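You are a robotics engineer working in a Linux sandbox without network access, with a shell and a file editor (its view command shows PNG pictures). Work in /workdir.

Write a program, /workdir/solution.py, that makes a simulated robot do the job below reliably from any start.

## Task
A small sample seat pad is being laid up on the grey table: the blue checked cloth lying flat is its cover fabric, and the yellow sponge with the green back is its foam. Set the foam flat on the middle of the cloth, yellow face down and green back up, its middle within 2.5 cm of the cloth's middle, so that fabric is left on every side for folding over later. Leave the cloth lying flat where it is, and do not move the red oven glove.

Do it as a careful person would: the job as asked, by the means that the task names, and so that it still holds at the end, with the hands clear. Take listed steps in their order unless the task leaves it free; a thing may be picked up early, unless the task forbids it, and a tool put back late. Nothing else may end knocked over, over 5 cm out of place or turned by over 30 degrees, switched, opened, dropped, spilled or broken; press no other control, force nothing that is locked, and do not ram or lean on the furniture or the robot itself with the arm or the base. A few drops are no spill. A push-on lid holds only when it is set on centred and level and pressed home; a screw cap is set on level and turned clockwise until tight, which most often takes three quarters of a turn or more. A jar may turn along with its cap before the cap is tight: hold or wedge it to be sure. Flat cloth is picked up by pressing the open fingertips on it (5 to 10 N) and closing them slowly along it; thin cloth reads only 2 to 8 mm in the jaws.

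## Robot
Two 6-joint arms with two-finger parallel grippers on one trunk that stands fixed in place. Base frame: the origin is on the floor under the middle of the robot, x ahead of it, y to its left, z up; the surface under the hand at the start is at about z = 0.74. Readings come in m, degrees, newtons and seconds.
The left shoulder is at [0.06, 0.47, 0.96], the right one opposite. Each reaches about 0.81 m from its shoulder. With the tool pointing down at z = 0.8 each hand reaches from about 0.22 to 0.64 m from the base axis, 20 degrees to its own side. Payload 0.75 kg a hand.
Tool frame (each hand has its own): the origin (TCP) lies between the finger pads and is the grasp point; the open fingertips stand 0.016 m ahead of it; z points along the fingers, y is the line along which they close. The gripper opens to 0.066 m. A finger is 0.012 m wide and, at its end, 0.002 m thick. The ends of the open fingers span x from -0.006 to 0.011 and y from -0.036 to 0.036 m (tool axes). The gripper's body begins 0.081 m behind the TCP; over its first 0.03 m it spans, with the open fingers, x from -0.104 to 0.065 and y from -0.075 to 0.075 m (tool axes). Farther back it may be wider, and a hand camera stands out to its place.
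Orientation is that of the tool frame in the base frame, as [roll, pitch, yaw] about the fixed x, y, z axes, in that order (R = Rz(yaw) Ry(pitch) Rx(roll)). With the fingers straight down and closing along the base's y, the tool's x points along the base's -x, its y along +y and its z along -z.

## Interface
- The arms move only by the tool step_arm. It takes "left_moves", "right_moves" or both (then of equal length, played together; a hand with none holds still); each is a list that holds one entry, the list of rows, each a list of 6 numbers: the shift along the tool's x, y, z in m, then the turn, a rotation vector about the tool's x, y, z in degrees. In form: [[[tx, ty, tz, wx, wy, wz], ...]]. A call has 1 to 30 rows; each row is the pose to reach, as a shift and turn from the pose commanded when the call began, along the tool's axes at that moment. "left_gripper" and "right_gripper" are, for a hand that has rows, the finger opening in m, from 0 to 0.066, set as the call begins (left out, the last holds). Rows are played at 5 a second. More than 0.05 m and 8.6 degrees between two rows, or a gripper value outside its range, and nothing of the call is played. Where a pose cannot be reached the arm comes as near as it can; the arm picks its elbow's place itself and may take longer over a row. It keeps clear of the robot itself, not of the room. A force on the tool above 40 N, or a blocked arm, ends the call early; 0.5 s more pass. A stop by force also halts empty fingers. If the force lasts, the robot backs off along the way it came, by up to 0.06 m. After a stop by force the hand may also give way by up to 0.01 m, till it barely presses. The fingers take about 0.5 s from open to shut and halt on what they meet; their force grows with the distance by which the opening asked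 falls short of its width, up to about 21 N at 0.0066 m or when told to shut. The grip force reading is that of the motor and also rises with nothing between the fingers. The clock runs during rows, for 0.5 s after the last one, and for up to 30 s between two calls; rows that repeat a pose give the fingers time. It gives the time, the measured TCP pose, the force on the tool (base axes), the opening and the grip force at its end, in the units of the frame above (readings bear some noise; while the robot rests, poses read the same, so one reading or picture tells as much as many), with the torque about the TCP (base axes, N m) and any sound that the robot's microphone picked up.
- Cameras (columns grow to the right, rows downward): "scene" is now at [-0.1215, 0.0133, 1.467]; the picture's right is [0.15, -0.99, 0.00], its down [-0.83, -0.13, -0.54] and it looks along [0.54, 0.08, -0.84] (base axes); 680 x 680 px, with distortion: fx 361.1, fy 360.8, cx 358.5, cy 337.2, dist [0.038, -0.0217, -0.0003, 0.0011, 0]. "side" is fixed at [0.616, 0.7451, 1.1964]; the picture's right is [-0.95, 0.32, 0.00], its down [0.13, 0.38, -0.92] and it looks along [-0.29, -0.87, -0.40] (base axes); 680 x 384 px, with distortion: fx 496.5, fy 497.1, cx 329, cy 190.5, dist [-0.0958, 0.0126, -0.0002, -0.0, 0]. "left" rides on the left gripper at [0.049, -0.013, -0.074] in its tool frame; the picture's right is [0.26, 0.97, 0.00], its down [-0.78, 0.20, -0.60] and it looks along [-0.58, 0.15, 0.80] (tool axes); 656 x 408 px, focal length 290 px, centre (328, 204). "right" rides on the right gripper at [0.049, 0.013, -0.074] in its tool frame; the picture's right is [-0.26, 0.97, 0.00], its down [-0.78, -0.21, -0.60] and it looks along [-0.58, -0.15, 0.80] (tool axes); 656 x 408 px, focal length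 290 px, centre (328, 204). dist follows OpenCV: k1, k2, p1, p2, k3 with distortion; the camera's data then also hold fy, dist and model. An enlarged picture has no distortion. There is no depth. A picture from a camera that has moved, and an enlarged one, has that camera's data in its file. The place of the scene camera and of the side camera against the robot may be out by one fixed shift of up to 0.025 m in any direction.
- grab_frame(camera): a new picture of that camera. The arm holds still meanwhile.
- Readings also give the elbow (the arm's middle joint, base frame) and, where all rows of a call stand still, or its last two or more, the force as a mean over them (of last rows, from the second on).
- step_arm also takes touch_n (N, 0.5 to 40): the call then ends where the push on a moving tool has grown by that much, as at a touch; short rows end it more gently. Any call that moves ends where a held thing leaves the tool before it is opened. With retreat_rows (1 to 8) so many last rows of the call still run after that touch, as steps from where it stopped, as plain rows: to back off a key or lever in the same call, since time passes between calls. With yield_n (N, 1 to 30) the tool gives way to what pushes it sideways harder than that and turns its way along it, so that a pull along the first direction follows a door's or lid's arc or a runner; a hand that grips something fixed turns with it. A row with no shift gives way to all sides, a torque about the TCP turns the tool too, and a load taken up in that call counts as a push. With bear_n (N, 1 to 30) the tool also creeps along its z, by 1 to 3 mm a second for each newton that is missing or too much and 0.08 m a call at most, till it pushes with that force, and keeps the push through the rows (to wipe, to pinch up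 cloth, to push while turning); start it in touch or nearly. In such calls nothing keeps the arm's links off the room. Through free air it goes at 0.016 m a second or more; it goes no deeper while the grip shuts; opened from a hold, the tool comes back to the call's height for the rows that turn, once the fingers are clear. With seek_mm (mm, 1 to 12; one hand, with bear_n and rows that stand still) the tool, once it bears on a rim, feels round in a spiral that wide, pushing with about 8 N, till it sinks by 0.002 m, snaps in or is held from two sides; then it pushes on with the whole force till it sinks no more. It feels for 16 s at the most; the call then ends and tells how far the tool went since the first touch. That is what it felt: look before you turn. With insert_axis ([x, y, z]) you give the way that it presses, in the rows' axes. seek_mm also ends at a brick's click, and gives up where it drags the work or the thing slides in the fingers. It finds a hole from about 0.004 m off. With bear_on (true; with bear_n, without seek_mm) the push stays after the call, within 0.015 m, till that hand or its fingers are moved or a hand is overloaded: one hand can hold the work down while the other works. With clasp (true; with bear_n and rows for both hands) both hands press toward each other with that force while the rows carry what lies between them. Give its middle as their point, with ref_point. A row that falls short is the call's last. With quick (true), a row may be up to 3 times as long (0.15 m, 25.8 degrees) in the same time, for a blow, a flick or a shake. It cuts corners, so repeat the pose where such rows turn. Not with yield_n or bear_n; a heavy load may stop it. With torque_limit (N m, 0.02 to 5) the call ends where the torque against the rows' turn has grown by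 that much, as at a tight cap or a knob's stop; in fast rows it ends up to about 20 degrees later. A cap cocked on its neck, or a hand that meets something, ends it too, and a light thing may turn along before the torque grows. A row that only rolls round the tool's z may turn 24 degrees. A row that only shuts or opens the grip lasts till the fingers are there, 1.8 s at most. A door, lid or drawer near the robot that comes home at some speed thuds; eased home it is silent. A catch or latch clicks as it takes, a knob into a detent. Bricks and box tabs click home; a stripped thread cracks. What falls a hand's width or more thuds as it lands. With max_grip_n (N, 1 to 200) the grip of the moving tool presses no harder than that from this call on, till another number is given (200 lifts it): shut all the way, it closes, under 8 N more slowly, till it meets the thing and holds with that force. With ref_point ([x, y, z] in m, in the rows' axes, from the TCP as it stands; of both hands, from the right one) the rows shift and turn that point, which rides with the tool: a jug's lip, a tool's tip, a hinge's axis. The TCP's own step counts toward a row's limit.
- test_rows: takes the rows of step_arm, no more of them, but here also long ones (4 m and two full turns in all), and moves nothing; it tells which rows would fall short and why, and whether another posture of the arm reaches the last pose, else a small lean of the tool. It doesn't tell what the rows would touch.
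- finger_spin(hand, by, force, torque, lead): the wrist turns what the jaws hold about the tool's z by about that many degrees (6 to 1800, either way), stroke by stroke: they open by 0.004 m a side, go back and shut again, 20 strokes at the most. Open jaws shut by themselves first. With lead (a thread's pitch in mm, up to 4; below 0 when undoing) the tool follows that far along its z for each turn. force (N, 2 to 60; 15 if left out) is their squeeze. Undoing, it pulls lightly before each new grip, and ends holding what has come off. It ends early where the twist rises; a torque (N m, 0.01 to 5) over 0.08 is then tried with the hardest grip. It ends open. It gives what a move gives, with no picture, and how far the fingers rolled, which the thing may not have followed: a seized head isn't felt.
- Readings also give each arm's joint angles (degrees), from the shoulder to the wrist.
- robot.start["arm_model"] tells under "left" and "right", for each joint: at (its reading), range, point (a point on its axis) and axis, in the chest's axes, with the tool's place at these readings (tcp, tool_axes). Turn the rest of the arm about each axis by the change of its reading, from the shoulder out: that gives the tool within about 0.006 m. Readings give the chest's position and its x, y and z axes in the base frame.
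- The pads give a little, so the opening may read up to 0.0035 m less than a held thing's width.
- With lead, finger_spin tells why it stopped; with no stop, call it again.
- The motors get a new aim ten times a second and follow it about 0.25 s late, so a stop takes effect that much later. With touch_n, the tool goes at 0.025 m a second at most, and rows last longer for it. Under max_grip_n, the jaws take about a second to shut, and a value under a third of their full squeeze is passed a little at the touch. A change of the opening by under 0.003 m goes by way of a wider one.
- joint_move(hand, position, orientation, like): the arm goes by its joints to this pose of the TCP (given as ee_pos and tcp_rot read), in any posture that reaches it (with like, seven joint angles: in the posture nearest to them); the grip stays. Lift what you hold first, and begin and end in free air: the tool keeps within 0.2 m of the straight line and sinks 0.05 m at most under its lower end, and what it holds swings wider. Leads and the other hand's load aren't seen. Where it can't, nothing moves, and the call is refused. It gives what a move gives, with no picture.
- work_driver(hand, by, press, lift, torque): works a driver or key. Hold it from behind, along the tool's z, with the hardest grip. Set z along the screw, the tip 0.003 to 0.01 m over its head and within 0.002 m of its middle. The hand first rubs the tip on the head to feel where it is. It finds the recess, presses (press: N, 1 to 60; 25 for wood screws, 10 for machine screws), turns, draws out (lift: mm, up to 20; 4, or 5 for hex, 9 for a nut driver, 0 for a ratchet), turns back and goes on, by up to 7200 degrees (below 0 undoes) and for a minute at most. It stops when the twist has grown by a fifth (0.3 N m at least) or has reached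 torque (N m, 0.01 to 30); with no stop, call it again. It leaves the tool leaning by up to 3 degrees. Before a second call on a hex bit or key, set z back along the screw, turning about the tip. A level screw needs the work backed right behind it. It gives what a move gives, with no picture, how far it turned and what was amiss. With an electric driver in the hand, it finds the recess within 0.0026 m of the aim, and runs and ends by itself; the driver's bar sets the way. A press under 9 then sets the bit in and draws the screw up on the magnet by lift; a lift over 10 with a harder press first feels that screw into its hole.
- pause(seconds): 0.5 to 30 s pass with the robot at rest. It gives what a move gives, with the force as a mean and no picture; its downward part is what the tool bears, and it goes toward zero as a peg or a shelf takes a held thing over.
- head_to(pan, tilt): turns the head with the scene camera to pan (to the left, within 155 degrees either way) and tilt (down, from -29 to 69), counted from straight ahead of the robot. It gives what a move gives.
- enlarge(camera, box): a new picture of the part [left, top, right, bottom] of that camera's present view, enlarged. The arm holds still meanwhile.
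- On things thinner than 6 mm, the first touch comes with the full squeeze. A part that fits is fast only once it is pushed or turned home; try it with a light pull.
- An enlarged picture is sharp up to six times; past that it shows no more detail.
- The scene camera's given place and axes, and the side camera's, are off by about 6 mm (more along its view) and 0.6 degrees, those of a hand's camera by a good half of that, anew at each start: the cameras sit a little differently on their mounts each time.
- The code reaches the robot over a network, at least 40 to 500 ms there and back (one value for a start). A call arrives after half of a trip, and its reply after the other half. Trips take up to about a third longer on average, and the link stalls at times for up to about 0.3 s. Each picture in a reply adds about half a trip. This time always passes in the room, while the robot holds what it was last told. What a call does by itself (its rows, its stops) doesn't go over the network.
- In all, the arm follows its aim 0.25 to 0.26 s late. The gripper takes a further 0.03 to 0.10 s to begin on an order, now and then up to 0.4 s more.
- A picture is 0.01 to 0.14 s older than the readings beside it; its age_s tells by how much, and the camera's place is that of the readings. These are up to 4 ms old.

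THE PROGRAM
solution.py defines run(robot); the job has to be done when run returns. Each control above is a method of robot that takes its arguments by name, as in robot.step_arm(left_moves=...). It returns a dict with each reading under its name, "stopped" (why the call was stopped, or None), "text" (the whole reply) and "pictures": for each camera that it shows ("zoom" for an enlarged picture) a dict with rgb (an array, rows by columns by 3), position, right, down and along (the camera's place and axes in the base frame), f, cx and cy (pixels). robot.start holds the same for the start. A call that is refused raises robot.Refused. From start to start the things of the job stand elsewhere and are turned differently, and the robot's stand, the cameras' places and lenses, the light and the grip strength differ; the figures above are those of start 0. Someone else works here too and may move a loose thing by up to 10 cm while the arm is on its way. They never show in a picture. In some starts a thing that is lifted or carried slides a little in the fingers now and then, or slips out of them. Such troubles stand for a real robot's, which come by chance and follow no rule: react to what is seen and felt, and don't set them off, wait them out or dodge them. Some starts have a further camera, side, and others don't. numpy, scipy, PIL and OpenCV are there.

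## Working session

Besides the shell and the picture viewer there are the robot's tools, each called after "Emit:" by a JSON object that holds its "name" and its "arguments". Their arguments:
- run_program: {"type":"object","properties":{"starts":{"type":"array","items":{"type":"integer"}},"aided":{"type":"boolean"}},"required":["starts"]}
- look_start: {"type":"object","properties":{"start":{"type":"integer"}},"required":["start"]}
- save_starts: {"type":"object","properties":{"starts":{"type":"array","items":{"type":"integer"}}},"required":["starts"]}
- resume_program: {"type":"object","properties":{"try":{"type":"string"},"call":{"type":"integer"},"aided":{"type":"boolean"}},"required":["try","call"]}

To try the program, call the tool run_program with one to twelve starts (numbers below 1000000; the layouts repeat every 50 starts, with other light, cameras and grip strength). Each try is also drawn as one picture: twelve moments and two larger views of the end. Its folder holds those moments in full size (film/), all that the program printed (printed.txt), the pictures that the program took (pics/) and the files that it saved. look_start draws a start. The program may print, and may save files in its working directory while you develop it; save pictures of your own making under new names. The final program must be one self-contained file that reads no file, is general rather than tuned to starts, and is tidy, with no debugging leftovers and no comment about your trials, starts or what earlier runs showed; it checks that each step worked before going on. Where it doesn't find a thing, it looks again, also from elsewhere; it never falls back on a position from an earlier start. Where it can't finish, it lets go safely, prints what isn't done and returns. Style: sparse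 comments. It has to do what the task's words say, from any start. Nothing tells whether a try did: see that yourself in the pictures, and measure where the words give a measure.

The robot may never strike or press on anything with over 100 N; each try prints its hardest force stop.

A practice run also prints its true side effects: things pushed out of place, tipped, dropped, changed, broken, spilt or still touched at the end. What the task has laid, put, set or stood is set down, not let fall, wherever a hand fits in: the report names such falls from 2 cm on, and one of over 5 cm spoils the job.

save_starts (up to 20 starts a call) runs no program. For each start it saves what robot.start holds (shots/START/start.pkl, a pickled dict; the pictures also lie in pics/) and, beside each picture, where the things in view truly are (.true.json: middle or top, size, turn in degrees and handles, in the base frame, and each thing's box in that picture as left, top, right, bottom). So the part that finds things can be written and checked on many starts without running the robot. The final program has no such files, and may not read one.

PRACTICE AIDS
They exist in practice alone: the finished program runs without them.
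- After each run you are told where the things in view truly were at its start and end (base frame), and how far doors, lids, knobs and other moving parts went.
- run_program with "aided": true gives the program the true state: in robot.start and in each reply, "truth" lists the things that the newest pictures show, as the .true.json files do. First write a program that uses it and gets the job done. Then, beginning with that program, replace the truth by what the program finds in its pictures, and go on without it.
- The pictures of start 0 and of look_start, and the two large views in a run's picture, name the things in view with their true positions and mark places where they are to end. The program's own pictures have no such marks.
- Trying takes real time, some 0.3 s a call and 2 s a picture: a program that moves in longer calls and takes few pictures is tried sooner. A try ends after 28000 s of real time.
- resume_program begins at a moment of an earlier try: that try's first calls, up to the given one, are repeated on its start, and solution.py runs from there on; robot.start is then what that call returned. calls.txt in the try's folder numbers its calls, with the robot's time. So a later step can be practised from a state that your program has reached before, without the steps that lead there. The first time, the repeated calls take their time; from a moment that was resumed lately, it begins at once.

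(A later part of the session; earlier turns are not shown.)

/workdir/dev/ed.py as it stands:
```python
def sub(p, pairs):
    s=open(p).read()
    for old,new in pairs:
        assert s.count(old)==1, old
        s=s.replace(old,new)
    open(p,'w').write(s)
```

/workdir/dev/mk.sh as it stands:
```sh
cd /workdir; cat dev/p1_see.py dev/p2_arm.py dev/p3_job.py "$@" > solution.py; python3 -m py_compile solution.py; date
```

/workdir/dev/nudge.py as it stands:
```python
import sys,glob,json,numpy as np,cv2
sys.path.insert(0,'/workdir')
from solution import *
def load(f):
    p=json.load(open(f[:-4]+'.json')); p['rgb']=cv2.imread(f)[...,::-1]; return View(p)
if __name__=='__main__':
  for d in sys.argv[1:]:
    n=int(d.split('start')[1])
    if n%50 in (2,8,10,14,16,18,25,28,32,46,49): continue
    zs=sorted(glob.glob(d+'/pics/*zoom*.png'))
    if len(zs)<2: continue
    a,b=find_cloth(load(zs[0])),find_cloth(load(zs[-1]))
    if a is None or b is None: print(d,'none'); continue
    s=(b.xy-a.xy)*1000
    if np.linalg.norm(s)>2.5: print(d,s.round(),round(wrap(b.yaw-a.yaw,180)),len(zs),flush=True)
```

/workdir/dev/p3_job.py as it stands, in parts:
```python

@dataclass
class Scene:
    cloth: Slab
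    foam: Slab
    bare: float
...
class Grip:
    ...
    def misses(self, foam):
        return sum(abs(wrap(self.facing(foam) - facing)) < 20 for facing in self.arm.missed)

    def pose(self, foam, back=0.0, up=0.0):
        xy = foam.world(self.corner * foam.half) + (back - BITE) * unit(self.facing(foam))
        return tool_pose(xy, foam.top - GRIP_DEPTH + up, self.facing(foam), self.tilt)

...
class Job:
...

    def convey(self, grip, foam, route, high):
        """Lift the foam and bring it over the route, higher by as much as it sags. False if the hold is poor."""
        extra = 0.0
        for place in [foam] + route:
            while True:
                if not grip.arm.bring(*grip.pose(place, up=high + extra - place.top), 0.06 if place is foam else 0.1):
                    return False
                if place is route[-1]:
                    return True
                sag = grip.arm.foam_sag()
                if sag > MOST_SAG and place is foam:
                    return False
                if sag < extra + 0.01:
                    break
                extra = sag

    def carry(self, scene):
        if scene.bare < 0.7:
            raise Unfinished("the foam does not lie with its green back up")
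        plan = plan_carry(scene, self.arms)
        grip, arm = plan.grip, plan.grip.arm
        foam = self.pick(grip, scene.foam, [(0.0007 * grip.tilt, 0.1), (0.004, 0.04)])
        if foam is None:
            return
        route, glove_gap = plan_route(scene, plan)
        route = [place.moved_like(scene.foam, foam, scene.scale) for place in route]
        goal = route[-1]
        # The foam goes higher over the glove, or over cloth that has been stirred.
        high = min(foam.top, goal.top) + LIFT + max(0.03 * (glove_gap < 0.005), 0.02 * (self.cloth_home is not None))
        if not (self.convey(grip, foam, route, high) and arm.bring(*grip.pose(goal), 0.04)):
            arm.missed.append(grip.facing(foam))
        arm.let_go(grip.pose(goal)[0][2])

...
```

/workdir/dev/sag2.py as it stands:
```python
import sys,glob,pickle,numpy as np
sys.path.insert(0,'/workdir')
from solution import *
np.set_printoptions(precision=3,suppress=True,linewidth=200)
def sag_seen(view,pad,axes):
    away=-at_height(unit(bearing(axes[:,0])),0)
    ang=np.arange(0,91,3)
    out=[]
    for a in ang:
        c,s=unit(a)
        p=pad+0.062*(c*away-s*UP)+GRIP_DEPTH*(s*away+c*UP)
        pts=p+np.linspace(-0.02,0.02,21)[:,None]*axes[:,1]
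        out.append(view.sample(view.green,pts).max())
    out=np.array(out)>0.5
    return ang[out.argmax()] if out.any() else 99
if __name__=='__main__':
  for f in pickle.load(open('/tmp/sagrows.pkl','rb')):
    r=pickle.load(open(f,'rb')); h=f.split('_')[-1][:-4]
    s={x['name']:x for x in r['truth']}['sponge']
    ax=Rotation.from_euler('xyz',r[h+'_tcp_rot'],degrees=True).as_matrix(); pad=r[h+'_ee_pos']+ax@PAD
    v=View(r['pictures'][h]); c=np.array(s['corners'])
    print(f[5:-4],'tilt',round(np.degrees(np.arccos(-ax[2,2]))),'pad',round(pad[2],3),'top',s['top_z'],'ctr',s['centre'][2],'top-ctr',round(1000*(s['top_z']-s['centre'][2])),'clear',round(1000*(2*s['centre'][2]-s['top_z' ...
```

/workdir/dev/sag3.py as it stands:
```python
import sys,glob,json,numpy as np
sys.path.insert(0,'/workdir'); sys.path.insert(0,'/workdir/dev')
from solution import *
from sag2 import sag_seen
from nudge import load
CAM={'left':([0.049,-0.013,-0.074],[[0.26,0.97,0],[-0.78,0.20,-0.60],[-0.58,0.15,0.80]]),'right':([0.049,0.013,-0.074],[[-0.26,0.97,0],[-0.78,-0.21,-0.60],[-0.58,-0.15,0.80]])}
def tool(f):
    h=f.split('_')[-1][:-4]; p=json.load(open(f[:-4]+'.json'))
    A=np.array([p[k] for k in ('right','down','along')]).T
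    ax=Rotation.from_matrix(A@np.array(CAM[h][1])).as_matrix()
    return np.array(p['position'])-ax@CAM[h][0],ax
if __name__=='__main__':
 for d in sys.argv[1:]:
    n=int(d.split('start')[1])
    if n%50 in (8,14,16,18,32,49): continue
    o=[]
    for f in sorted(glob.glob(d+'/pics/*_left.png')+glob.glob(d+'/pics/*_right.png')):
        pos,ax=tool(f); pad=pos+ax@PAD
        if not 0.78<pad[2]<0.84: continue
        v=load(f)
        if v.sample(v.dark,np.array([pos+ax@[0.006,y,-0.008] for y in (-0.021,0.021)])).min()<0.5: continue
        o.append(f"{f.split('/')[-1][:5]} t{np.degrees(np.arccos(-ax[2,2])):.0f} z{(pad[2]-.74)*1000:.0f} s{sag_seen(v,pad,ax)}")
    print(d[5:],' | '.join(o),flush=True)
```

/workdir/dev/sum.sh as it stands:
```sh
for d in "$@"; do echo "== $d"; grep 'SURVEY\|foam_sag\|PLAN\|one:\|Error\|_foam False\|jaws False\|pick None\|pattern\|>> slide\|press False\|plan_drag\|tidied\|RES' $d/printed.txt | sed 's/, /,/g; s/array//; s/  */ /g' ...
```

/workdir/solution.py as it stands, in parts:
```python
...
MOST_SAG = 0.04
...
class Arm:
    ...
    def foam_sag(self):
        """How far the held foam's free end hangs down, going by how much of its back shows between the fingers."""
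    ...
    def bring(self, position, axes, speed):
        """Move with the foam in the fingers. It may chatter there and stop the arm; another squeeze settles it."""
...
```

```bash
cd /workdir; sh dev/sum.sh runs/055_* | cut -c1-110; python3 dev/sag3.py runs/055_*
```

```text
== runs/055_start630
SURVEY cloth [ 0.3596 -0.0763] 0.6 [165. 115.] rel [-41.7 359. ] bare 1.0 true [-41. 366. 13.] | S[0.329,0.264
PLAN plan_carry ('left',-135,15,([ 0.3596,-0.0763]),-89,113) cpu 0.1
 = foam_sag 0.0000
 = foam_sag 0.0000
SURVEY cloth [ 0.359 -0.0763] 0.8 [165. 115.] rel [ 7.1 -4.1] bare 1.0 true [ 8. -1. 17.] | S[0.378,-0.103,0.7
Done: the foam lies on the middle of the cloth.
== runs/055_start637
SURVEY cloth [ 0.4196 -0.1323] 0.9 [163. 114.] rel [-92.6 293.6] bare 1.0 true [-93. 305. 13.] | S[0.327,0.153
PLAN plan_carry ('right',-133,30,([ 0.4196,-0.1323]),-91,162) cpu 0.1
 = foam_sag 0.0098
 = foam_sag 0.0049
SURVEY cloth [ 0.4196 -0.1324] 0.8 [163. 114.] rel [ 0.7 -0.1] bare 1.0 true [ 4. 1. 17.] | S[0.424,-0.151,0.7
Done: the foam lies on the middle of the cloth.
== runs/055_start730
SURVEY cloth [ 0.3526 -0.0902] 1.0 [165. 114.] rel [-40.4 353.4] bare 1.0 true [-41. 366. 13.] | S[0.329,0.264
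PLAN plan_carry ('left',-134,22,([ 0.3526,-0.0902]),-90,121) cpu 0.1
 = foam_sag 0.0000
 = foam_sag 0.0000
SURVEY cloth [ 0.3522 -0.0911] 1.0 [165. 113.] rel [7.2 1.5] bare 1.0 true [ 6. 3. 17.] | S[0.377,-0.1,0.76] y
Done: the foam lies on the middle of the cloth.
== runs/055_start742
SURVEY cloth [ 0.3702 -0.1391] 0.5 [165. 113.] rel [ 56. 186.7] bare 1.0 true [ 58. 194. 13.] | S[0.429,0.043,
PLAN plan_carry ('right',-135,15,([ 0.3702,-0.1391]),0,64) cpu 0.1
 = foam_sag 0.0049
SURVEY cloth [ 0.3699 -0.1391] 0.6 [165. 113.] rel [0.3 1.7] bare 1.0 true [ 2. 2. 17.] | S[0.373,-0.149,0.76]
Done: the foam lies on the middle of the cloth.
== runs/055_start827
SURVEY cloth [ 0.5771 -0.0829] 0.3 [166. 115.] rel [-192.1 168.2] bare 1.0 true [-192. 172. 13.] | S[0.378,0.0
PLAN plan_carry ('right',-135,22,([ 0.5771,-0.0829]),1,86) cpu 0.1
 = foam_sag 0.0195
 = foam_sag 0.0290
 = foam_sag 0.0290
SURVEY cloth [ 0.577 -0.0828] 0.3 [166. 115.] rel [ 5.5 -1.2] bare 1.0 true [ 7. 2. 17.] | S[0.577,-0.1,0.76] 
Done: the foam lies on the middle of the cloth.
== runs/055_start829
SURVEY cloth [ 0.363 -0.1525] 0.8 [165. 116.] rel [ 22.8 400.4] bare 1.0 true [ 25. 406. 13.] | S[0.395,0.254,
PLAN plan_carry ('left',46,30,([ 0.363 ,-0.1525]),89,224) cpu 0.1
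 = foam_sag 0.0147
 = foam_sag 0.0098
 = foam_sag 0.0290
 = foam_sag 0.0337
SURVEY cloth [ 0.3637 -0.1557] 1.2 [165. 116.] rel [ 3.5 13.5] bare 1.0 true [ 3. 16. 17.] | S[0.375,-0.139,0.
Done: the foam lies on the middle of the cloth.
== runs/055_start830
SURVEY cloth [ 0.3623 -0.1171] 0.6 [165. 114.] rel [-35.3 354.4] bare 1.0 true [-41. 366. 13.] | S[0.329,0.264
PLAN plan_carry ('left',-134,30,([ 0.3623,-0.1171]),-90,132) cpu 0.1
 = foam_sag 0.0049
 = foam_sag 0.0049
SURVEY cloth [ 0.3629 -0.1197] 1.1 [165. 113.] rel [7.4 1.3] bare 1.0 true [ 7. 4. 17.] | S[0.378,-0.101,0.76]
Done: the foam lies on the middle of the cloth.
== runs/055_start837
SURVEY cloth [ 0.4045 -0.161 ] 1.3 [160. 114.] rel [-95.1 291.7] bare 1.0 true [-93. 305. 13.] | S[0.327,0.153
PLAN plan_carry ('right',-135,22,([ 0.4045,-0.161 ]),1,70) cpu 0.1
 = holds_foam False
SURVEY cloth [ 0.4047 -0.1611] 1.3 [160. 114.] rel [-91.9 293.4] bare 1.0 true [-91. 306. 13.] | S[0.329,0.154
PLAN plan_carry ('right',-130,22,([ 0.4047,-0.1611]),-3,72) cpu 0.1
 = foam_sag 0.0098
 = foam_sag 0.0098
SURVEY cloth [ 0.4047 -0.1607] 1.2 [160. 113.] rel [5.5 0.1] bare 1.0 true [ 8. 4. 17.] | S[0.428,-0.147,0.76]
Done: the foam lies on the middle of the cloth.
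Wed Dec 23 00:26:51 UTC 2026
055_start630 017_l t16 z64 s0 | 018_l t16 z64 s0 | 021_l t17 z58 s0 | 022_l t17 z58 s0 | 025_l t17 z60 s0
055_start637 017_r t30 z60 s0 | 018_r t30 z60 s0 | 020_r t32 z63 s0 | 021_r t32 z63 s0 | 024_r t32 z62 s0
055_start730 017_l t23 z61 s0 | 018_l t23 z61 s0 | 021_l t24 z59 s0 | 022_l t24 z59 s0 | 024_l t24 z60 s0
055_start742 018_r t16 z60 s3 | 019_r t16 z60 s3 | 022_r t17 z66 s0 | 024_r t16 z57 s3
055_start827 017_r t20 z54 s9 | 018_r t20 z54 s12 | 020_r t21 z81 s15 | 021_r t21 z81 s15 | 024_r t21 z80 s15 | 025_r t21 z80 s15 | 027_r t21 z83 s15
055_start829 016_l t28 z61 s6 | 018_l t28 z61 s6 | 020_l t28 z76 s6 | 021_l t28 z76 s6 | 024_l t27 z77 s12 | 025_l t27 z77 s15 | 027_l t27 z87 s18 | 028_l t27 z87 s18 | 031_l t29 z93 s18
055_start830 018_l t31 z59 s3 | 019_l t31 z59 s3 | 021_l t33 z61 s3 | 022_l t33 z61 s3 | 025_l t33 z59 s9
055_start837 043_r t20 z53 s6 | 044_r t20 z53 s6 | 046_r t21 z63 s6 | 047_r t21 z63 s6 | 050_r t22 z62 s3
```

```bash
cd /workdir/dev && cat > /tmp/e.py <<'EOF'
import sys,re; sys.path.insert(0,'/workdir/dev')
from ed import sub
p='/workdir/dev/p3_job.py'
s=open(p).read()
a=s.index('    def convey(self'); b=s.index('    def carry(self')
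open(p,'w').write(s[:a]+s[b:])
sub(p,[('self.convey(grip, foam, route, high)','grip.convey(foam, route, high)'),
('''

@dataclass
class Plan:''','''
    def convey(self, foam, route, high):
        """Lift the foam and bring it over the route, higher by as much as it sags. False if the hold is poor."""
        extra = 0.0
        for place in [foam] + route:
            while True:
                if not self.arm.bring(*self.pose(place, up=high + extra - place.top), 0.06 if place is foam else 0.1):
                    return False
                sag = extra if place is route[-1] else self.arm.foam_sag()
                if sag > MOST_SAG and place is foam and self.misses(foam) < 2:
                    return False
                if sag < extra + 0.01:
                    break
                extra = sag
        return True


@dataclass
class Plan:''')])
EOF
python3 /tmp/e.py; cd /workdir; sh dev/mk.sh; awk 'length>120' solution.py; python3 - <<'EOF'
import ast,re
s=open('/workdir/solution.py').read()
t=ast.parse(s)
names=set()
for n in ast.walk(t):
    if isinstance(n,(ast.FunctionDef,ast.ClassDef)): names.add(n.name)
    if isinstance(n,ast.Name) and isinstance(n.ctx,ast.Store): names.add(n.id)
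    if isinstance(n,ast.alias): names.add(n.asname or n.name)
print([n for n in names if len(re.findall(r'\b'+n+r'\b',s))<2])
EOF
md5sum solution.py; cp solution.py dev/clean_v56.py; for f in p1_see p2_arm p3_job; do cp dev/$f.py dev/v56_$f.py; done; diff dev/clean_v48.py solution.py
```

```text
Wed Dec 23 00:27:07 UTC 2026
[]
6f257d123a730cf059b231b38352df73  solution.py
28c28,31
< LIFT = 0.038
---
> LIFT = 0.041
> OVERHANG = 0.094
> MOST_SAG = 0.04
> LONGEST_LEG = 0.22
508a512,522
>     def foam_sag(self):
>         """How far the held foam's free end hangs down, going by how much of its back shows between the fingers."""
>         view = self.look()
>         away = at_height(-unit(bearing(self.axes[:, 0])), 0.0)
>         across = self.place_of(PAD) + np.linspace(-0.02, 0.02, 21)[:, None] * self.axes[:, 1]
>         for cos, sin in map(unit, range(0, 90, 3)):
>             on_back = across + OVERHANG * 2 / 3 * (cos * away - sin * UP) + GRIP_DEPTH * (sin * away + cos * UP)
>             if view.sample(view.green, on_back).max() > 0.5:
>                 return OVERHANG * sin
>         return OVERHANG
> 
566a581,587
>     def cloth_pushed(self, before):
>         """The cloth has gone the same way as the foam since that earlier scene."""
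>         if not (before and before.foam and self.foam):
>             return False
>         shifts = self.cloth.xy - before.cloth.xy, self.foam.xy - before.foam.xy
>         return min(map(np.linalg.norm, shifts)) > 0.01 and abs(wrap(bearing(shifts[0]) - bearing(shifts[1]))) < 60
> 
603a625,639
>     def convey(self, foam, route, high):
>         """Lift the foam and bring it over the route, higher by as much as it sags. False if the hold is poor."""
>         extra = 0.0
>         for place in [foam] + route:
>             while True:
>                 if not self.arm.bring(*self.pose(place, up=high + extra - place.top), 0.06 if place is foam else 0.1):
>                     return False
>                 sag = extra if place is route[-1] else self.arm.foam_sag()
>                 if sag > MOST_SAG and place is foam and self.misses(foam) < 2:
>                     return False
>                 if sag < extra + 0.01:
>                     break
>                 extra = sag
>         return True
> 
663c699
<     routes = [[goal]]
---
>     routes = [[between(foam, goal, 0.5), goal] if np.linalg.norm(goal.xy - foam.xy) > LONGEST_LEG else [goal]]
803c839
<         # The foam sags in the fingers: it goes higher over the glove, or over cloth that has lain on it.
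---
>         # The foam goes higher over the glove, or over cloth that has been stirred.
805,807c841
<         if not (arm.bring(*grip.pose(foam, up=high - foam.top), 0.06)
<                 and all(arm.bring(*grip.pose(place, up=high - place.top), 0.1) for place in route)
<                 and arm.bring(*grip.pose(goal), 0.04)):
---
>         if not (grip.convey(foam, route, high) and arm.bring(*grip.pose(goal), 0.04)):
875,876c909,913
<         for _ in range(12):
<             scene = self.survey()
---
>         scene = None
>         for _ in range(14):
>             before, scene = scene, self.survey()
>             if scene.cloth_pushed(before):
>                 self.cloth_home = scene.home = before.home
```

Emit:
{"name": "run_program", "arguments": {"starts": [900,901,902,903,904,905,906,907,908,909]}}

```text
start 900: the program ran to its end; ended at 27 s after 25 calls; force stops 0; side effects: none; picture: runs/056_start900/film.png
truly, at the start (base frame, m): sponge middle [0.299, 0.03, 0.756]; staff table top [0.43, -0.225, 0.74], turned 90.0 degrees; tea towel middle [0.37, -0.152, 0.743], its own corners [[0.537, -0.266, 0.741], [0.535, -0.261, 0.743], [0.529, -0.262, 0.744], [0.524, -0.262, 0.746]], 26% lying open; oven glove middle [0.568, 0.08, 0.754], turned 90.0 degrees
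truly, at the end (base frame, m): sponge middle [0.365, -0.147, 0.76]; staff table top [0.43, -0.225, 0.74], turned 90.0 degrees; tea towel middle [0.37, -0.151, 0.743], its own corners [[0.537, -0.266, 0.741], [0.535, -0.261, 0.743], [0.529, -0.262, 0.744], [0.524, -0.262, 0.746]], 26% lying open
Done: the foam lies on the middle of the cloth.

start 901: the program ran to its end; ended at 36 s after 28 calls; force stops 0; side effects: none; picture: runs/056_start901/film.png
truly, at the start (base frame, m): sponge middle [0.411, 0.243, 0.756]; staff table top [0.43, -0.175, 0.74], turned 90.0 degrees; tea towel middle [0.37, -0.102, 0.743], its own corners [[0.537, -0.216, 0.741], [0.535, -0.211, 0.743], [0.529, -0.212, 0.744], [0.524, -0.212, 0.746]], 26% lying open; oven glove middle [0.568, 0.125, 0.754], turned 90.0 degrees
truly, at the end (base frame, m): sponge middle [0.363, -0.1, 0.76]; staff table top [0.43, -0.175, 0.74], turned 90.0 degrees; tea towel middle [0.37, -0.102, 0.743], its own corners [[0.537, -0.216, 0.741], [0.535, -0.211, 0.743], [0.529, -0.212, 0.744], [0.524, -0.212, 0.746]], 26% lying open; oven glove middle [0.568, 0.125, 0.754], turned 90.0 degrees
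Done: the foam lies on the middle of the cloth.

start 902: the program ran to its end; ended at 89 s after 80 calls; force stops 0; side effects: none; picture: runs/056_start902/film.png
truly, at the start (base frame, m): sponge middle [0.298, 0.003, 0.756]; staff table top [0.48, -0.125, 0.74], turned 90.0 degrees; tea towel middle [0.418, -0.051, 0.751], its own corners [[0.585, -0.161, 0.741], [0.583, -0.156, 0.743], [0.577, -0.158, 0.744], [0.572, -0.158, 0.746]], 25% lying open; oven glove middle [0.618, 0.064, 0.754], turned 90.0 degrees
truly, at the end (base frame, m): sponge middle [0.412, -0.06, 0.76]; staff table top [0.48, -0.125, 0.74], turned 90.0 degrees; tea towel middle [0.406, -0.066, 0.743], its own corners [[0.562, -0.191, 0.741], [0.561, -0.187, 0.743], [0.554, -0.188, 0.744], [0.549, -0.188, 0.746]], 26% lying open
Done: the foam lies on the middle of the cloth.

start 903: the program ran to its end; ended at 33 s after 29 calls; force stops 0; side effects: none; picture: runs/056_start903/film.png
truly, at the start (base frame, m): sponge middle [0.345, 0.314, 0.756]; staff table top [0.43, -0.125, 0.74], turned 90.0 degrees; tea towel middle [0.37, -0.052, 0.743], its own corners [[0.537, -0.166, 0.741], [0.535, -0.161, 0.743], [0.529, -0.162, 0.744], [0.524, -0.162, 0.746]], 26% lying open; oven glove middle [0.535, 0.229, 0.754], turned 90.0 degrees
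truly, at the end (base frame, m): sponge middle [0.374, -0.047, 0.76]; staff table top [0.43, -0.125, 0.74], turned 90.0 degrees; oven glove middle [0.535, 0.229, 0.754], turned 90.0 degrees; tea towel middle [0.37, -0.052, 0.743], its own corners [[0.537, -0.166, 0.741], [0.535, -0.161, 0.743], [0.529, -0.162, 0.744], [0.524, -0.162, 0.746]], 26% lying open
Done: the foam lies on the middle of the cloth.

start 904: the program ran to its end; ended at 34 s after 35 calls; force stops 0; side effects: none; picture: runs/056_start904/film.png
truly, at the start (base frame, m): sponge middle [0.392, 0.197, 0.756]; staff table top [0.48, -0.125, 0.74], turned 90.0 degrees; tea towel middle [0.42, -0.052, 0.743], its own corners [[0.587, -0.166, 0.741], [0.585, -0.161, 0.743], [0.578, -0.162, 0.744], [0.574, -0.162, 0.746]], 26% lying open; oven glove middle [0.618, 0.288, 0.754], turned 90.0 degrees
truly, at the end (base frame, m): sponge middle [0.42, -0.05, 0.76]; staff table top [0.48, -0.125, 0.74], turned 90.0 degrees; oven glove middle [0.618, 0.288, 0.754], turned 90.0 degrees; tea towel middle [0.42, -0.052, 0.743], its own corners [[0.587, -0.166, 0.741], [0.585, -0.161, 0.743], [0.578, -0.162, 0.744], [0.574, -0.162, 0.746]], 26% lying open
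Done: the foam lies on the middle of the cloth.

start 905: the program ran to its end; ended at 32 s after 29 calls; force stops 0; side effects: none; picture: runs/056_start905/film.png
truly, at the start (base frame, m): sponge middle [0.297, 0.104, 0.756]; staff table top [0.53, -0.175, 0.74], turned 90.0 degrees; tea towel middle [0.47, -0.101, 0.743], its own corners [[0.637, -0.216, 0.741], [0.635, -0.211, 0.743], [0.629, -0.212, 0.744], [0.624, -0.212, 0.746]], 26% lying open; oven glove middle [0.514, 0.179, 0.754], turned 90.0 degrees
truly, at the end (base frame, m): sponge middle [0.473, -0.101, 0.76]; staff table top [0.53, -0.175, 0.74], turned 90.0 degrees; oven glove middle [0.514, 0.179, 0.754], turned 90.0 degrees; tea towel middle [0.47, -0.101, 0.743], its own corners [[0.637, -0.216, 0.741], [0.635, -0.211, 0.743], [0.629, -0.212, 0.744], [0.624, -0.212, 0.746]], 26% lying open
Done: the foam lies on the middle of the cloth.

start 906: the program ran to its end; ended at 94 s after 82 calls; force stops 0; side effects: none; picture: runs/056_start906/film.png
truly, at the start (base frame, m): sponge middle [0.326, 0.012, 0.756]; staff table top [0.43, -0.175, 0.74], turned 90.0 degrees; tea towel middle [0.37, -0.099, 0.748], its own corners [[0.536, -0.211, 0.741], [0.533, -0.207, 0.743], [0.527, -0.209, 0.744], [0.522, -0.208, 0.746]], 25% lying open; oven glove middle [0.568, 0.126, 0.754], turned 90.0 degrees
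truly, at the end (base frame, m): sponge middle [0.372, -0.096, 0.76]; staff table top [0.43, -0.175, 0.74], turned 90.0 degrees; tea towel middle [0.369, -0.098, 0.743], its own corners [[0.536, -0.211, 0.741], [0.533, -0.208, 0.743], [0.527, -0.209, 0.744], [0.522, -0.208, 0.746]], 26% lying open; oven glove middle [0.568, 0.126, 0.754], turned 90.0 degrees
Done: the foam lies on the middle of the cloth.

start 907: the program ran to its end; ended at 57 s after 52 calls; force stops 0; side effects: none; picture: runs/056_start907/film.png
truly, at the start (base frame, m): sponge middle [0.313, 0.003, 0.756]; staff table top [0.48, -0.175, 0.74], turned 90.0 degrees; tea towel middle [0.418, -0.1, 0.748], its own corners [[0.584, -0.212, 0.741], [0.583, -0.208, 0.743], [0.577, -0.21, 0.744], [0.572, -0.209, 0.746]], 25% lying open; oven glove middle [0.618, 0.097, 0.754], turned 90.0 degrees
truly, at the end (base frame, m): sponge middle [0.425, -0.101, 0.76]; staff table top [0.48, -0.175, 0.74], turned 90.0 degrees; tea towel middle [0.418, -0.099, 0.743], its own corners [[0.585, -0.211, 0.741], [0.583, -0.208, 0.743], [0.577, -0.209, 0.744], [0.572, -0.208, 0.746]], 27% lying open
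Done: the foam lies on the middle of the cloth.

start 908: the program ran to its end; ended at 30 s after 31 calls; force stops 0; side effects: none; picture: runs/056_start908/film.png
truly, at the start (base frame, m): sponge middle [0.435, 0.046, 0.761]; staff table top [0.48, -0.175, 0.74], turned 90.0 degrees; tea towel middle [0.421, -0.094, 0.747], its own corners [[0.585, -0.21, 0.741], [0.583, -0.206, 0.743], [0.581, -0.2, 0.744], [0.574, -0.198, 0.746]], 25% lying open; oven glove middle [0.618, 0.135, 0.754], turned 90.0 degrees
truly, at the end (base frame, m): sponge middle [0.441, 0.046, 0.756]; staff table top [0.48, -0.175, 0.74], turned 90.0 degrees; tea towel middle [0.42, -0.078, 0.747], its own corners [[0.579, -0.199, 0.741], [0.578, -0.195, 0.743], [0.576, -0.188, 0.744], [0.569, -0.185, 0.746]], 25% lying open
Not done: the foam is caught in the cloth.

start 909: the program ran to its end; ended at 34 s after 30 calls; force stops 0; side effects: none; picture: runs/056_start909/film.png
truly, at the start (base frame, m): sponge middle [0.32, 0.162, 0.756]; staff table top [0.48, -0.225, 0.74], turned 90.0 degrees; tea towel middle [0.42, -0.152, 0.743], its own corners [[0.587, -0.266, 0.741], [0.585, -0.261, 0.743], [0.579, -0.262, 0.744], [0.574, -0.262, 0.746]], 26% lying open; oven glove middle [0.674, 0.129, 0.754], turned 90.0 degrees
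truly, at the end (base frame, m): sponge middle [0.428, -0.144, 0.76]; staff table top [0.48, -0.225, 0.74], turned 90.0 degrees; tea towel middle [0.42, -0.152, 0.743], its own corners [[0.587, -0.266, 0.741], [0.585, -0.261, 0.743], [0.579, -0.262, 0.744], [0.574, -0.262, 0.746]], 26% lying open
Done: the foam lies on the middle of the cloth.
```

Emit:
{"name": "run_program", "arguments": {"starts": [910,911,912,913,914,915,916,917,918,919]}}

```text
start 910: the program ran to its end; ended at 160 s after 126 calls; force stops 0; side effects: none; picture: runs/057_start910/film.png
truly, at the start (base frame, m): sponge middle [0.404, -0.01, 0.756]; staff table top [0.43, -0.175, 0.74], turned 90.0 degrees; tea towel middle [0.371, -0.099, 0.749], its own corners [[0.538, -0.208, 0.741], [0.536, -0.204, 0.743], [0.53, -0.205, 0.744], [0.525, -0.205, 0.746]], 25% lying open; oven glove middle [0.568, 0.059, 0.754], turned 90.0 degrees
truly, at the end (base frame, m): sponge middle [0.364, -0.101, 0.76]; staff table top [0.43, -0.175, 0.74], turned 90.0 degrees; tea towel middle [0.362, -0.114, 0.743], its own corners [[0.523, -0.234, 0.741], [0.521, -0.231, 0.743], [0.514, -0.231, 0.744], [0.509, -0.232, 0.746]], 26% lying open
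Done: the foam lies on the middle of the cloth.

start 911: the program ran to its end; ended at 31 s after 28 calls; force stops 0; side effects: none; picture: runs/057_start911/film.png
truly, at the start (base frame, m): sponge middle [0.31, 0.154, 0.756]; staff table top [0.43, -0.175, 0.74], turned 90.0 degrees; tea towel middle [0.373, -0.1, 0.744], its own corners [[0.539, -0.213, 0.741], [0.537, -0.209, 0.743], [0.532, -0.21, 0.744], [0.527, -0.21, 0.746]], 26% lying open; oven glove middle [0.568, 0.051, 0.754], turned 90.0 degrees
truly, at the end (base frame, m): sponge middle [0.381, -0.1, 0.76]; staff table top [0.43, -0.175, 0.74], turned 90.0 degrees; tea towel middle [0.373, -0.1, 0.744], its own corners [[0.539, -0.213, 0.741], [0.537, -0.209, 0.743], [0.532, -0.21, 0.744], [0.527, -0.21, 0.746]], 26% lying open
Done: the foam lies on the middle of the cloth.

start 912: the program ran to its end; ended at 61 s after 58 calls; force stops 0; side effects: none; picture: runs/057_start912/film.png
truly, at the start (base frame, m): sponge middle [0.305, 0.186, 0.756]; staff table top [0.48, -0.175, 0.74], turned 90.0 degrees; tea towel middle [0.421, -0.1, 0.743], its own corners [[0.587, -0.216, 0.741], [0.586, -0.211, 0.743], [0.58, -0.211, 0.744], [0.578, -0.205, 0.746]], 26% lying open; oven glove middle [0.618, 0.145, 0.754], turned 90.0 degrees
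truly, at the end (base frame, m): sponge middle [0.424, -0.098, 0.76]; staff table top [0.48, -0.175, 0.74], turned 90.0 degrees; tea towel middle [0.422, -0.101, 0.743], its own corners [[0.588, -0.216, 0.741], [0.586, -0.212, 0.743], [0.58, -0.211, 0.744], [0.579, -0.205, 0.746]], 26% lying open
Done: the foam lies on the middle of the cloth.

start 913: the program ran to its end; ended at 30 s after 27 calls; force stops 0; side effects: none; picture: runs/057_start913/film.png
truly, at the start (base frame, m): sponge middle [0.313, 0.152, 0.756]; staff table top [0.43, -0.125, 0.74], turned 90.0 degrees; tea towel middle [0.37, -0.052, 0.743], its own corners [[0.537, -0.166, 0.741], [0.535, -0.161, 0.743], [0.528, -0.162, 0.744], [0.524, -0.162, 0.746]], 26% lying open; oven glove middle [0.602, 0.229, 0.754], turned 90.0 degrees
truly, at the end (base frame, m): sponge middle [0.364, -0.051, 0.76]; staff table top [0.43, -0.125, 0.74], turned 90.0 degrees; oven glove middle [0.602, 0.229, 0.754], turned 90.0 degrees; tea towel middle [0.37, -0.052, 0.743], its own corners [[0.537, -0.166, 0.741], [0.535, -0.161, 0.743], [0.528, -0.162, 0.744], [0.524, -0.162, 0.746]], 26% lying open
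Done: the foam lies on the middle of the cloth.

start 914: the program ran to its end; ended at 29 s after 31 calls; force stops 0; side effects: none; picture: runs/057_start914/film.png
truly, at the start (base frame, m): sponge middle [0.314, 0.132, 0.76]; staff table top [0.53, -0.075, 0.74], turned 90.0 degrees; tea towel middle [0.466, 0.001, 0.748], its own corners [[0.633, -0.106, 0.741], [0.631, -0.102, 0.746], [0.625, -0.105, 0.751], [0.62, -0.105, 0.752]], 26% lying open; oven glove middle [0.668, 0.088, 0.754], turned 90.0 degrees
truly, at the end (base frame, m): sponge middle [0.319, 0.135, 0.758]; staff table top [0.53, -0.075, 0.74], turned 90.0 degrees
Not done: the foam is caught in the cloth.

start 915: the program ran to its end; ended at 36 s after 29 calls; force stops 0; side effects: none; picture: runs/057_start915/film.png
truly, at the start (base frame, m): sponge middle [0.305, 0.228, 0.756]; staff table top [0.43, -0.175, 0.74], turned 90.0 degrees; tea towel middle [0.37, -0.102, 0.743], its own corners [[0.537, -0.216, 0.741], [0.535, -0.211, 0.743], [0.529, -0.212, 0.744], [0.524, -0.212, 0.746]], 26% lying open; oven glove middle [0.66, 0.179, 0.754], turned 91.0 degrees
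truly, at the end (base frame, m): sponge middle [0.381, -0.101, 0.76]; staff table top [0.43, -0.175, 0.74], turned 90.0 degrees; tea towel middle [0.37, -0.102, 0.743], its own corners [[0.537, -0.216, 0.741], [0.535, -0.211, 0.743], [0.529, -0.212, 0.744], [0.524, -0.212, 0.746]], 26% lying open
Done: the foam lies on the middle of the cloth.

start 916: the program ran to its end; ended at 30 s after 34 calls; force stops 0; side effects: none; picture: runs/057_start916/film.png
truly, at the start (base frame, m): sponge middle [0.361, 0.159, 0.758]; staff table top [0.53, -0.075, 0.74], turned 90.0 degrees; tea towel middle [0.47, -0.002, 0.743], its own corners [[0.637, -0.116, 0.741], [0.635, -0.111, 0.743], [0.628, -0.112, 0.744], [0.624, -0.112, 0.746]], 26% lying open; oven glove middle [0.668, 0.249, 0.754], turned 90.0 degrees
truly, at the end (base frame, m): sponge middle [0.363, 0.165, 0.758]; staff table top [0.53, -0.075, 0.74], turned 90.0 degrees; oven glove middle [0.668, 0.249, 0.754], turned 90.0 degrees
Not done: the foam is caught in the cloth.

start 917: the program ran to its end; ended at 35 s after 30 calls; force stops 0; side effects: none; picture: runs/057_start917/film.png
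truly, at the start (base frame, m): sponge middle [0.33, 0.278, 0.756]; staff table top [0.48, -0.175, 0.74], turned 90.0 degrees; oven glove middle [0.552, 0.179, 0.754], turned 90.0 degrees; tea towel middle [0.42, -0.102, 0.743], its own corners [[0.587, -0.216, 0.741], [0.585, -0.211, 0.743], [0.579, -0.212, 0.744], [0.574, -0.212, 0.746]], 26% lying open
truly, at the end (base frame, m): sponge middle [0.432, -0.097, 0.76]; staff table top [0.48, -0.175, 0.74], turned 90.0 degrees; tea towel middle [0.42, -0.102, 0.743], its own corners [[0.587, -0.216, 0.741], [0.585, -0.211, 0.743], [0.579, -0.212, 0.744], [0.574, -0.212, 0.746]], 26% lying open; oven glove middle [0.552, 0.179, 0.754], turned 90.0 degrees
Done: the foam lies on the middle of the cloth.

start 918: the program ran to its end; ended at 156 s after 111 calls; force stops 0; side effects: none; picture: runs/057_start918/film.png
truly, at the start (base frame, m): staff table top [0.48, -0.175, 0.74], turned 90.0 degrees; tea towel middle [0.416, -0.103, 0.753], its own corners [[0.58, -0.214, 0.741], [0.578, -0.209, 0.743], [0.572, -0.211, 0.745], [0.567, -0.211, 0.747]], 24% lying open; oven glove middle [0.618, -0.003, 0.754], turned 90.0 degrees
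truly, at the end (base frame, m): staff table top [0.48, -0.175, 0.74], turned 90.0 degrees; tea towel middle [0.412, -0.109, 0.751], its own corners [[0.535, -0.248, 0.741], [0.534, -0.246, 0.743], [0.528, -0.245, 0.744], [0.524, -0.243, 0.746]], 22% lying open
Not done: the foam was not found.

start 919: the program ran to its end; ended at 83 s after 52 calls; force stops 0; side effects: none; picture: runs/057_start919/film.png
truly, at the start (base frame, m): sponge middle [0.391, 0.152, 0.756]; staff table top [0.63, -0.275, 0.74], turned 90.0 degrees; tea towel middle [0.57, -0.202, 0.743], its own corners [[0.737, -0.316, 0.741], [0.735, -0.311, 0.743], [0.728, -0.312, 0.744], [0.724, -0.312, 0.746]], 26% lying open
truly, at the end (base frame, m): sponge middle [0.577, -0.195, 0.76]; staff table top [0.63, -0.275, 0.74], turned 90.0 degrees; tea towel middle [0.57, -0.202, 0.743], its own corners [[0.737, -0.316, 0.741], [0.735, -0.311, 0.743], [0.728, -0.312, 0.744], [0.724, -0.312, 0.746]], 26% lying open
Done: the foam lies on the middle of the cloth.
```

Emit:
{"name": "run_program", "arguments": {"starts": [920,921,922,923,924,925,926,927,928,929]}}

```text
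start 920: the program ran to its end; ended at 33 s after 29 calls; force stops 0; side effects: none; picture: runs/058_start920/film.png
truly, at the start (base frame, m): sponge middle [0.358, 0.178, 0.756]; staff table top [0.43, -0.175, 0.74], turned 90.0 degrees; tea towel middle [0.37, -0.102, 0.743], its own corners [[0.537, -0.216, 0.741], [0.535, -0.211, 0.743], [0.528, -0.212, 0.744], [0.524, -0.212, 0.746]], 26% lying open; oven glove middle [0.568, 0.237, 0.754], turned 90.0 degrees
truly, at the end (base frame, m): sponge middle [0.362, -0.097, 0.76]; staff table top [0.43, -0.175, 0.74], turned 90.0 degrees; tea towel middle [0.37, -0.102, 0.743], its own corners [[0.537, -0.216, 0.741], [0.535, -0.211, 0.743], [0.528, -0.212, 0.744], [0.524, -0.212, 0.746]], 26% lying open; oven glove middle [0.568, 0.237, 0.754], turned 90.0 degrees
Done: the foam lies on the middle of the cloth.

start 921: the program ran to its end; ended at 32 s after 28 calls; force stops 0; side effects: none; picture: runs/058_start921/film.png
truly, at the start (base frame, m): sponge middle [0.352, 0.139, 0.756]; staff table top [0.43, -0.125, 0.74], turned 90.0 degrees; tea towel middle [0.372, -0.051, 0.746], its own corners [[0.539, -0.161, 0.741], [0.537, -0.156, 0.744], [0.531, -0.158, 0.746], [0.526, -0.158, 0.748]], 25% lying open; oven glove middle [0.568, 0.038, 0.754], turned 90.0 degrees
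truly, at the end (base frame, m): sponge middle [0.377, -0.05, 0.76]; staff table top [0.43, -0.125, 0.74], turned 90.0 degrees; tea towel middle [0.372, -0.051, 0.746], its own corners [[0.539, -0.161, 0.741], [0.537, -0.156, 0.744], [0.531, -0.158, 0.746], [0.526, -0.158, 0.748]], 25% lying open
Done: the foam lies on the middle of the cloth.

start 922: the program ran to its end; ended at 34 s after 29 calls; force stops 0; side effects: none; picture: runs/058_start922/film.png
truly, at the start (base frame, m): sponge middle [0.308, 0.126, 0.756]; staff table top [0.53, -0.275, 0.74], turned 90.0 degrees; tea towel middle [0.47, -0.202, 0.743], its own corners [[0.637, -0.316, 0.741], [0.635, -0.311, 0.743], [0.628, -0.312, 0.744], [0.624, -0.312, 0.746]], 26% lying open; oven glove middle [0.509, 0.079, 0.754], turned 90.0 degrees
truly, at the end (base frame, m): sponge middle [0.473, -0.197, 0.76]; staff table top [0.53, -0.275, 0.74], turned 90.0 degrees; tea towel middle [0.471, -0.201, 0.743], its own corners [[0.637, -0.316, 0.741], [0.635, -0.311, 0.743], [0.628, -0.312, 0.744], [0.624, -0.312, 0.746]], 26% lying open; oven glove middle [0.509, 0.079, 0.754], turned 90.0 degrees
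Done: the foam lies on the middle of the cloth.

start 923: the program ran to its end; ended at 34 s after 30 calls; force stops 0; side effects: none; picture: runs/058_start923/film.png
truly, at the start (base frame, m): sponge middle [0.333, 0.046, 0.756]; staff table top [0.58, -0.225, 0.74], turned 90.0 degrees; tea towel middle [0.52, -0.151, 0.743], its own corners [[0.687, -0.265, 0.741], [0.685, -0.261, 0.743], [0.679, -0.262, 0.744], [0.674, -0.262, 0.746]], 26% lying open; oven glove middle [0.597, 0.129, 0.754], turned 90.0 degrees
truly, at the end (base frame, m): sponge middle [0.523, -0.151, 0.76]; staff table top [0.58, -0.225, 0.74], turned 90.0 degrees; tea towel middle [0.52, -0.151, 0.743], its own corners [[0.687, -0.265, 0.741], [0.685, -0.261, 0.743], [0.679, -0.262, 0.744], [0.674, -0.262, 0.746]], 26% lying open; oven glove middle [0.597, 0.129, 0.754], turned 90.0 degrees
Done: the foam lies on the middle of the cloth.

start 924: the program ran to its end; ended at 39 s after 31 calls; force stops 0; side effects: none; picture: runs/058_start924/film.png
truly, at the start (base frame, m): sponge middle [0.308, 0.104, 0.756]; staff table top [0.53, -0.175, 0.74], turned 90.0 degrees; tea towel middle [0.47, -0.102, 0.743], its own corners [[0.637, -0.216, 0.741], [0.635, -0.211, 0.743], [0.628, -0.212, 0.744], [0.624, -0.212, 0.746]], 26% lying open; oven glove middle [0.668, 0.089, 0.754], turned 90.0 degrees
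truly, at the end (base frame, m): sponge middle [0.476, -0.099, 0.76]; staff table top [0.53, -0.175, 0.74], turned 90.0 degrees; tea towel middle [0.47, -0.102, 0.743], its own corners [[0.637, -0.216, 0.741], [0.635, -0.211, 0.743], [0.628, -0.212, 0.744], [0.624, -0.212, 0.746]], 26% lying open
Done: the foam lies on the middle of the cloth.

start 925: the program ran to its end; ended at 115 s after 115 calls; force stops 0; side effects: none; picture: runs/058_start925/film.png
truly, at the start (base frame, m): staff table top [0.428, 0.18, 0.74], turned 135.0 degrees; tea towel middle [0.332, 0.192, 0.752], its own corners [[0.526, 0.23, 0.741], [0.521, 0.232, 0.743], [0.517, 0.226, 0.744], [0.514, 0.223, 0.746]], 25% lying open; oven glove middle [0.356, 0.448, 0.754], turned 135.0 degrees
truly, at the end (base frame, m): sponge middle [0.327, 0.186, 0.76]; staff table top [0.428, 0.18, 0.74], turned 135.0 degrees; oven glove middle [0.356, 0.448, 0.754], turned 135.0 degrees; tea towel middle [0.325, 0.182, 0.743], its own corners [[0.52, 0.23, 0.741], [0.517, 0.231, 0.743], [0.513, 0.225, 0.744], [0.51, 0.222, 0.746]], 26% lying open
Done: the foam lies on the middle of the cloth.

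start 926: the program ran to its end; ended at 39 s after 35 calls; force stops 0; side effects: none; picture: runs/058_start926/film.png
truly, at the start (base frame, m): sponge middle [0.297, 0.068, 0.756]; staff table top [0.43, -0.225, 0.74], turned 90.0 degrees; tea towel middle [0.372, -0.151, 0.746], its own corners [[0.539, -0.261, 0.741], [0.537, -0.256, 0.744], [0.531, -0.258, 0.747], [0.526, -0.258, 0.748]], 25% lying open; oven glove middle [0.568, -0.059, 0.754], turned 90.0 degrees
truly, at the end (base frame, m): sponge middle [0.371, -0.142, 0.76]; staff table top [0.43, -0.225, 0.74], turned 90.0 degrees; tea towel middle [0.372, -0.151, 0.746], its own corners [[0.539, -0.261, 0.741], [0.537, -0.256, 0.744], [0.531, -0.258, 0.747], [0.526, -0.258, 0.748]], 25% lying open
Done: the foam lies on the middle of the cloth.

start 927: the program ran to its end; ended at 44 s after 32 calls; force stops 0; side effects: none; picture: runs/058_start927/film.png
truly, at the start (base frame, m): sponge middle [0.378, 0.07, 0.756]; staff table top [0.63, -0.175, 0.74], turned 90.0 degrees; tea towel middle [0.57, -0.102, 0.743], its own corners [[0.737, -0.216, 0.741], [0.735, -0.211, 0.743], [0.728, -0.212, 0.744], [0.724, -0.212, 0.746]], 26% lying open
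truly, at the end (base frame, m): sponge middle [0.572, -0.104, 0.76]; staff table top [0.63, -0.175, 0.74], turned 90.0 degrees; tea towel middle [0.571, -0.101, 0.743], its own corners [[0.737, -0.216, 0.741], [0.735, -0.211, 0.743], [0.728, -0.212, 0.744], [0.724, -0.212, 0.746]], 26% lying open
Done: the foam lies on the middle of the cloth.

start 928: the program ran to its end; ended at 96 s after 88 calls; force stops 0; side effects: none; picture: runs/058_start928/film.png
truly, at the start (base frame, m): sponge middle [0.446, 0.0, 0.756]; staff table top [0.48, -0.175, 0.74], turned 90.0 degrees; tea towel middle [0.421, -0.099, 0.749], its own corners [[0.588, -0.209, 0.741], [0.586, -0.204, 0.743], [0.58, -0.206, 0.744], [0.575, -0.206, 0.746]], 25% lying open; oven glove middle [0.618, 0.057, 0.754], turned 90.0 degrees
truly, at the end (base frame, m): sponge middle [0.429, -0.104, 0.76]; staff table top [0.48, -0.175, 0.74], turned 90.0 degrees; tea towel middle [0.42, -0.12, 0.743], its own corners [[0.59, -0.225, 0.741], [0.589, -0.222, 0.743], [0.582, -0.223, 0.744], [0.577, -0.224, 0.746]], 26% lying open
Done: the foam lies on the middle of the cloth.

start 929: the program ran to its end; ended at 34 s after 28 calls; force stops 0; side effects: none; picture: runs/058_start929/film.png
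truly, at the start (base frame, m): sponge middle [0.395, 0.254, 0.756]; staff table top [0.43, -0.225, 0.74], turned 90.0 degrees; tea towel middle [0.37, -0.152, 0.743], its own corners [[0.537, -0.266, 0.741], [0.535, -0.261, 0.743], [0.528, -0.262, 0.744], [0.524, -0.262, 0.746]], 26% lying open; oven glove middle [0.66, 0.129, 0.754], turned 90.0 degrees
truly, at the end (base frame, m): sponge middle [0.382, -0.149, 0.76]; staff table top [0.43, -0.225, 0.74], turned 90.0 degrees; tea towel middle [0.37, -0.152, 0.743], its own corners [[0.537, -0.266, 0.741], [0.535, -0.261, 0.743], [0.528, -0.262, 0.744], [0.524, -0.262, 0.746]], 26% lying open
Done: the foam lies on the middle of the cloth.
```

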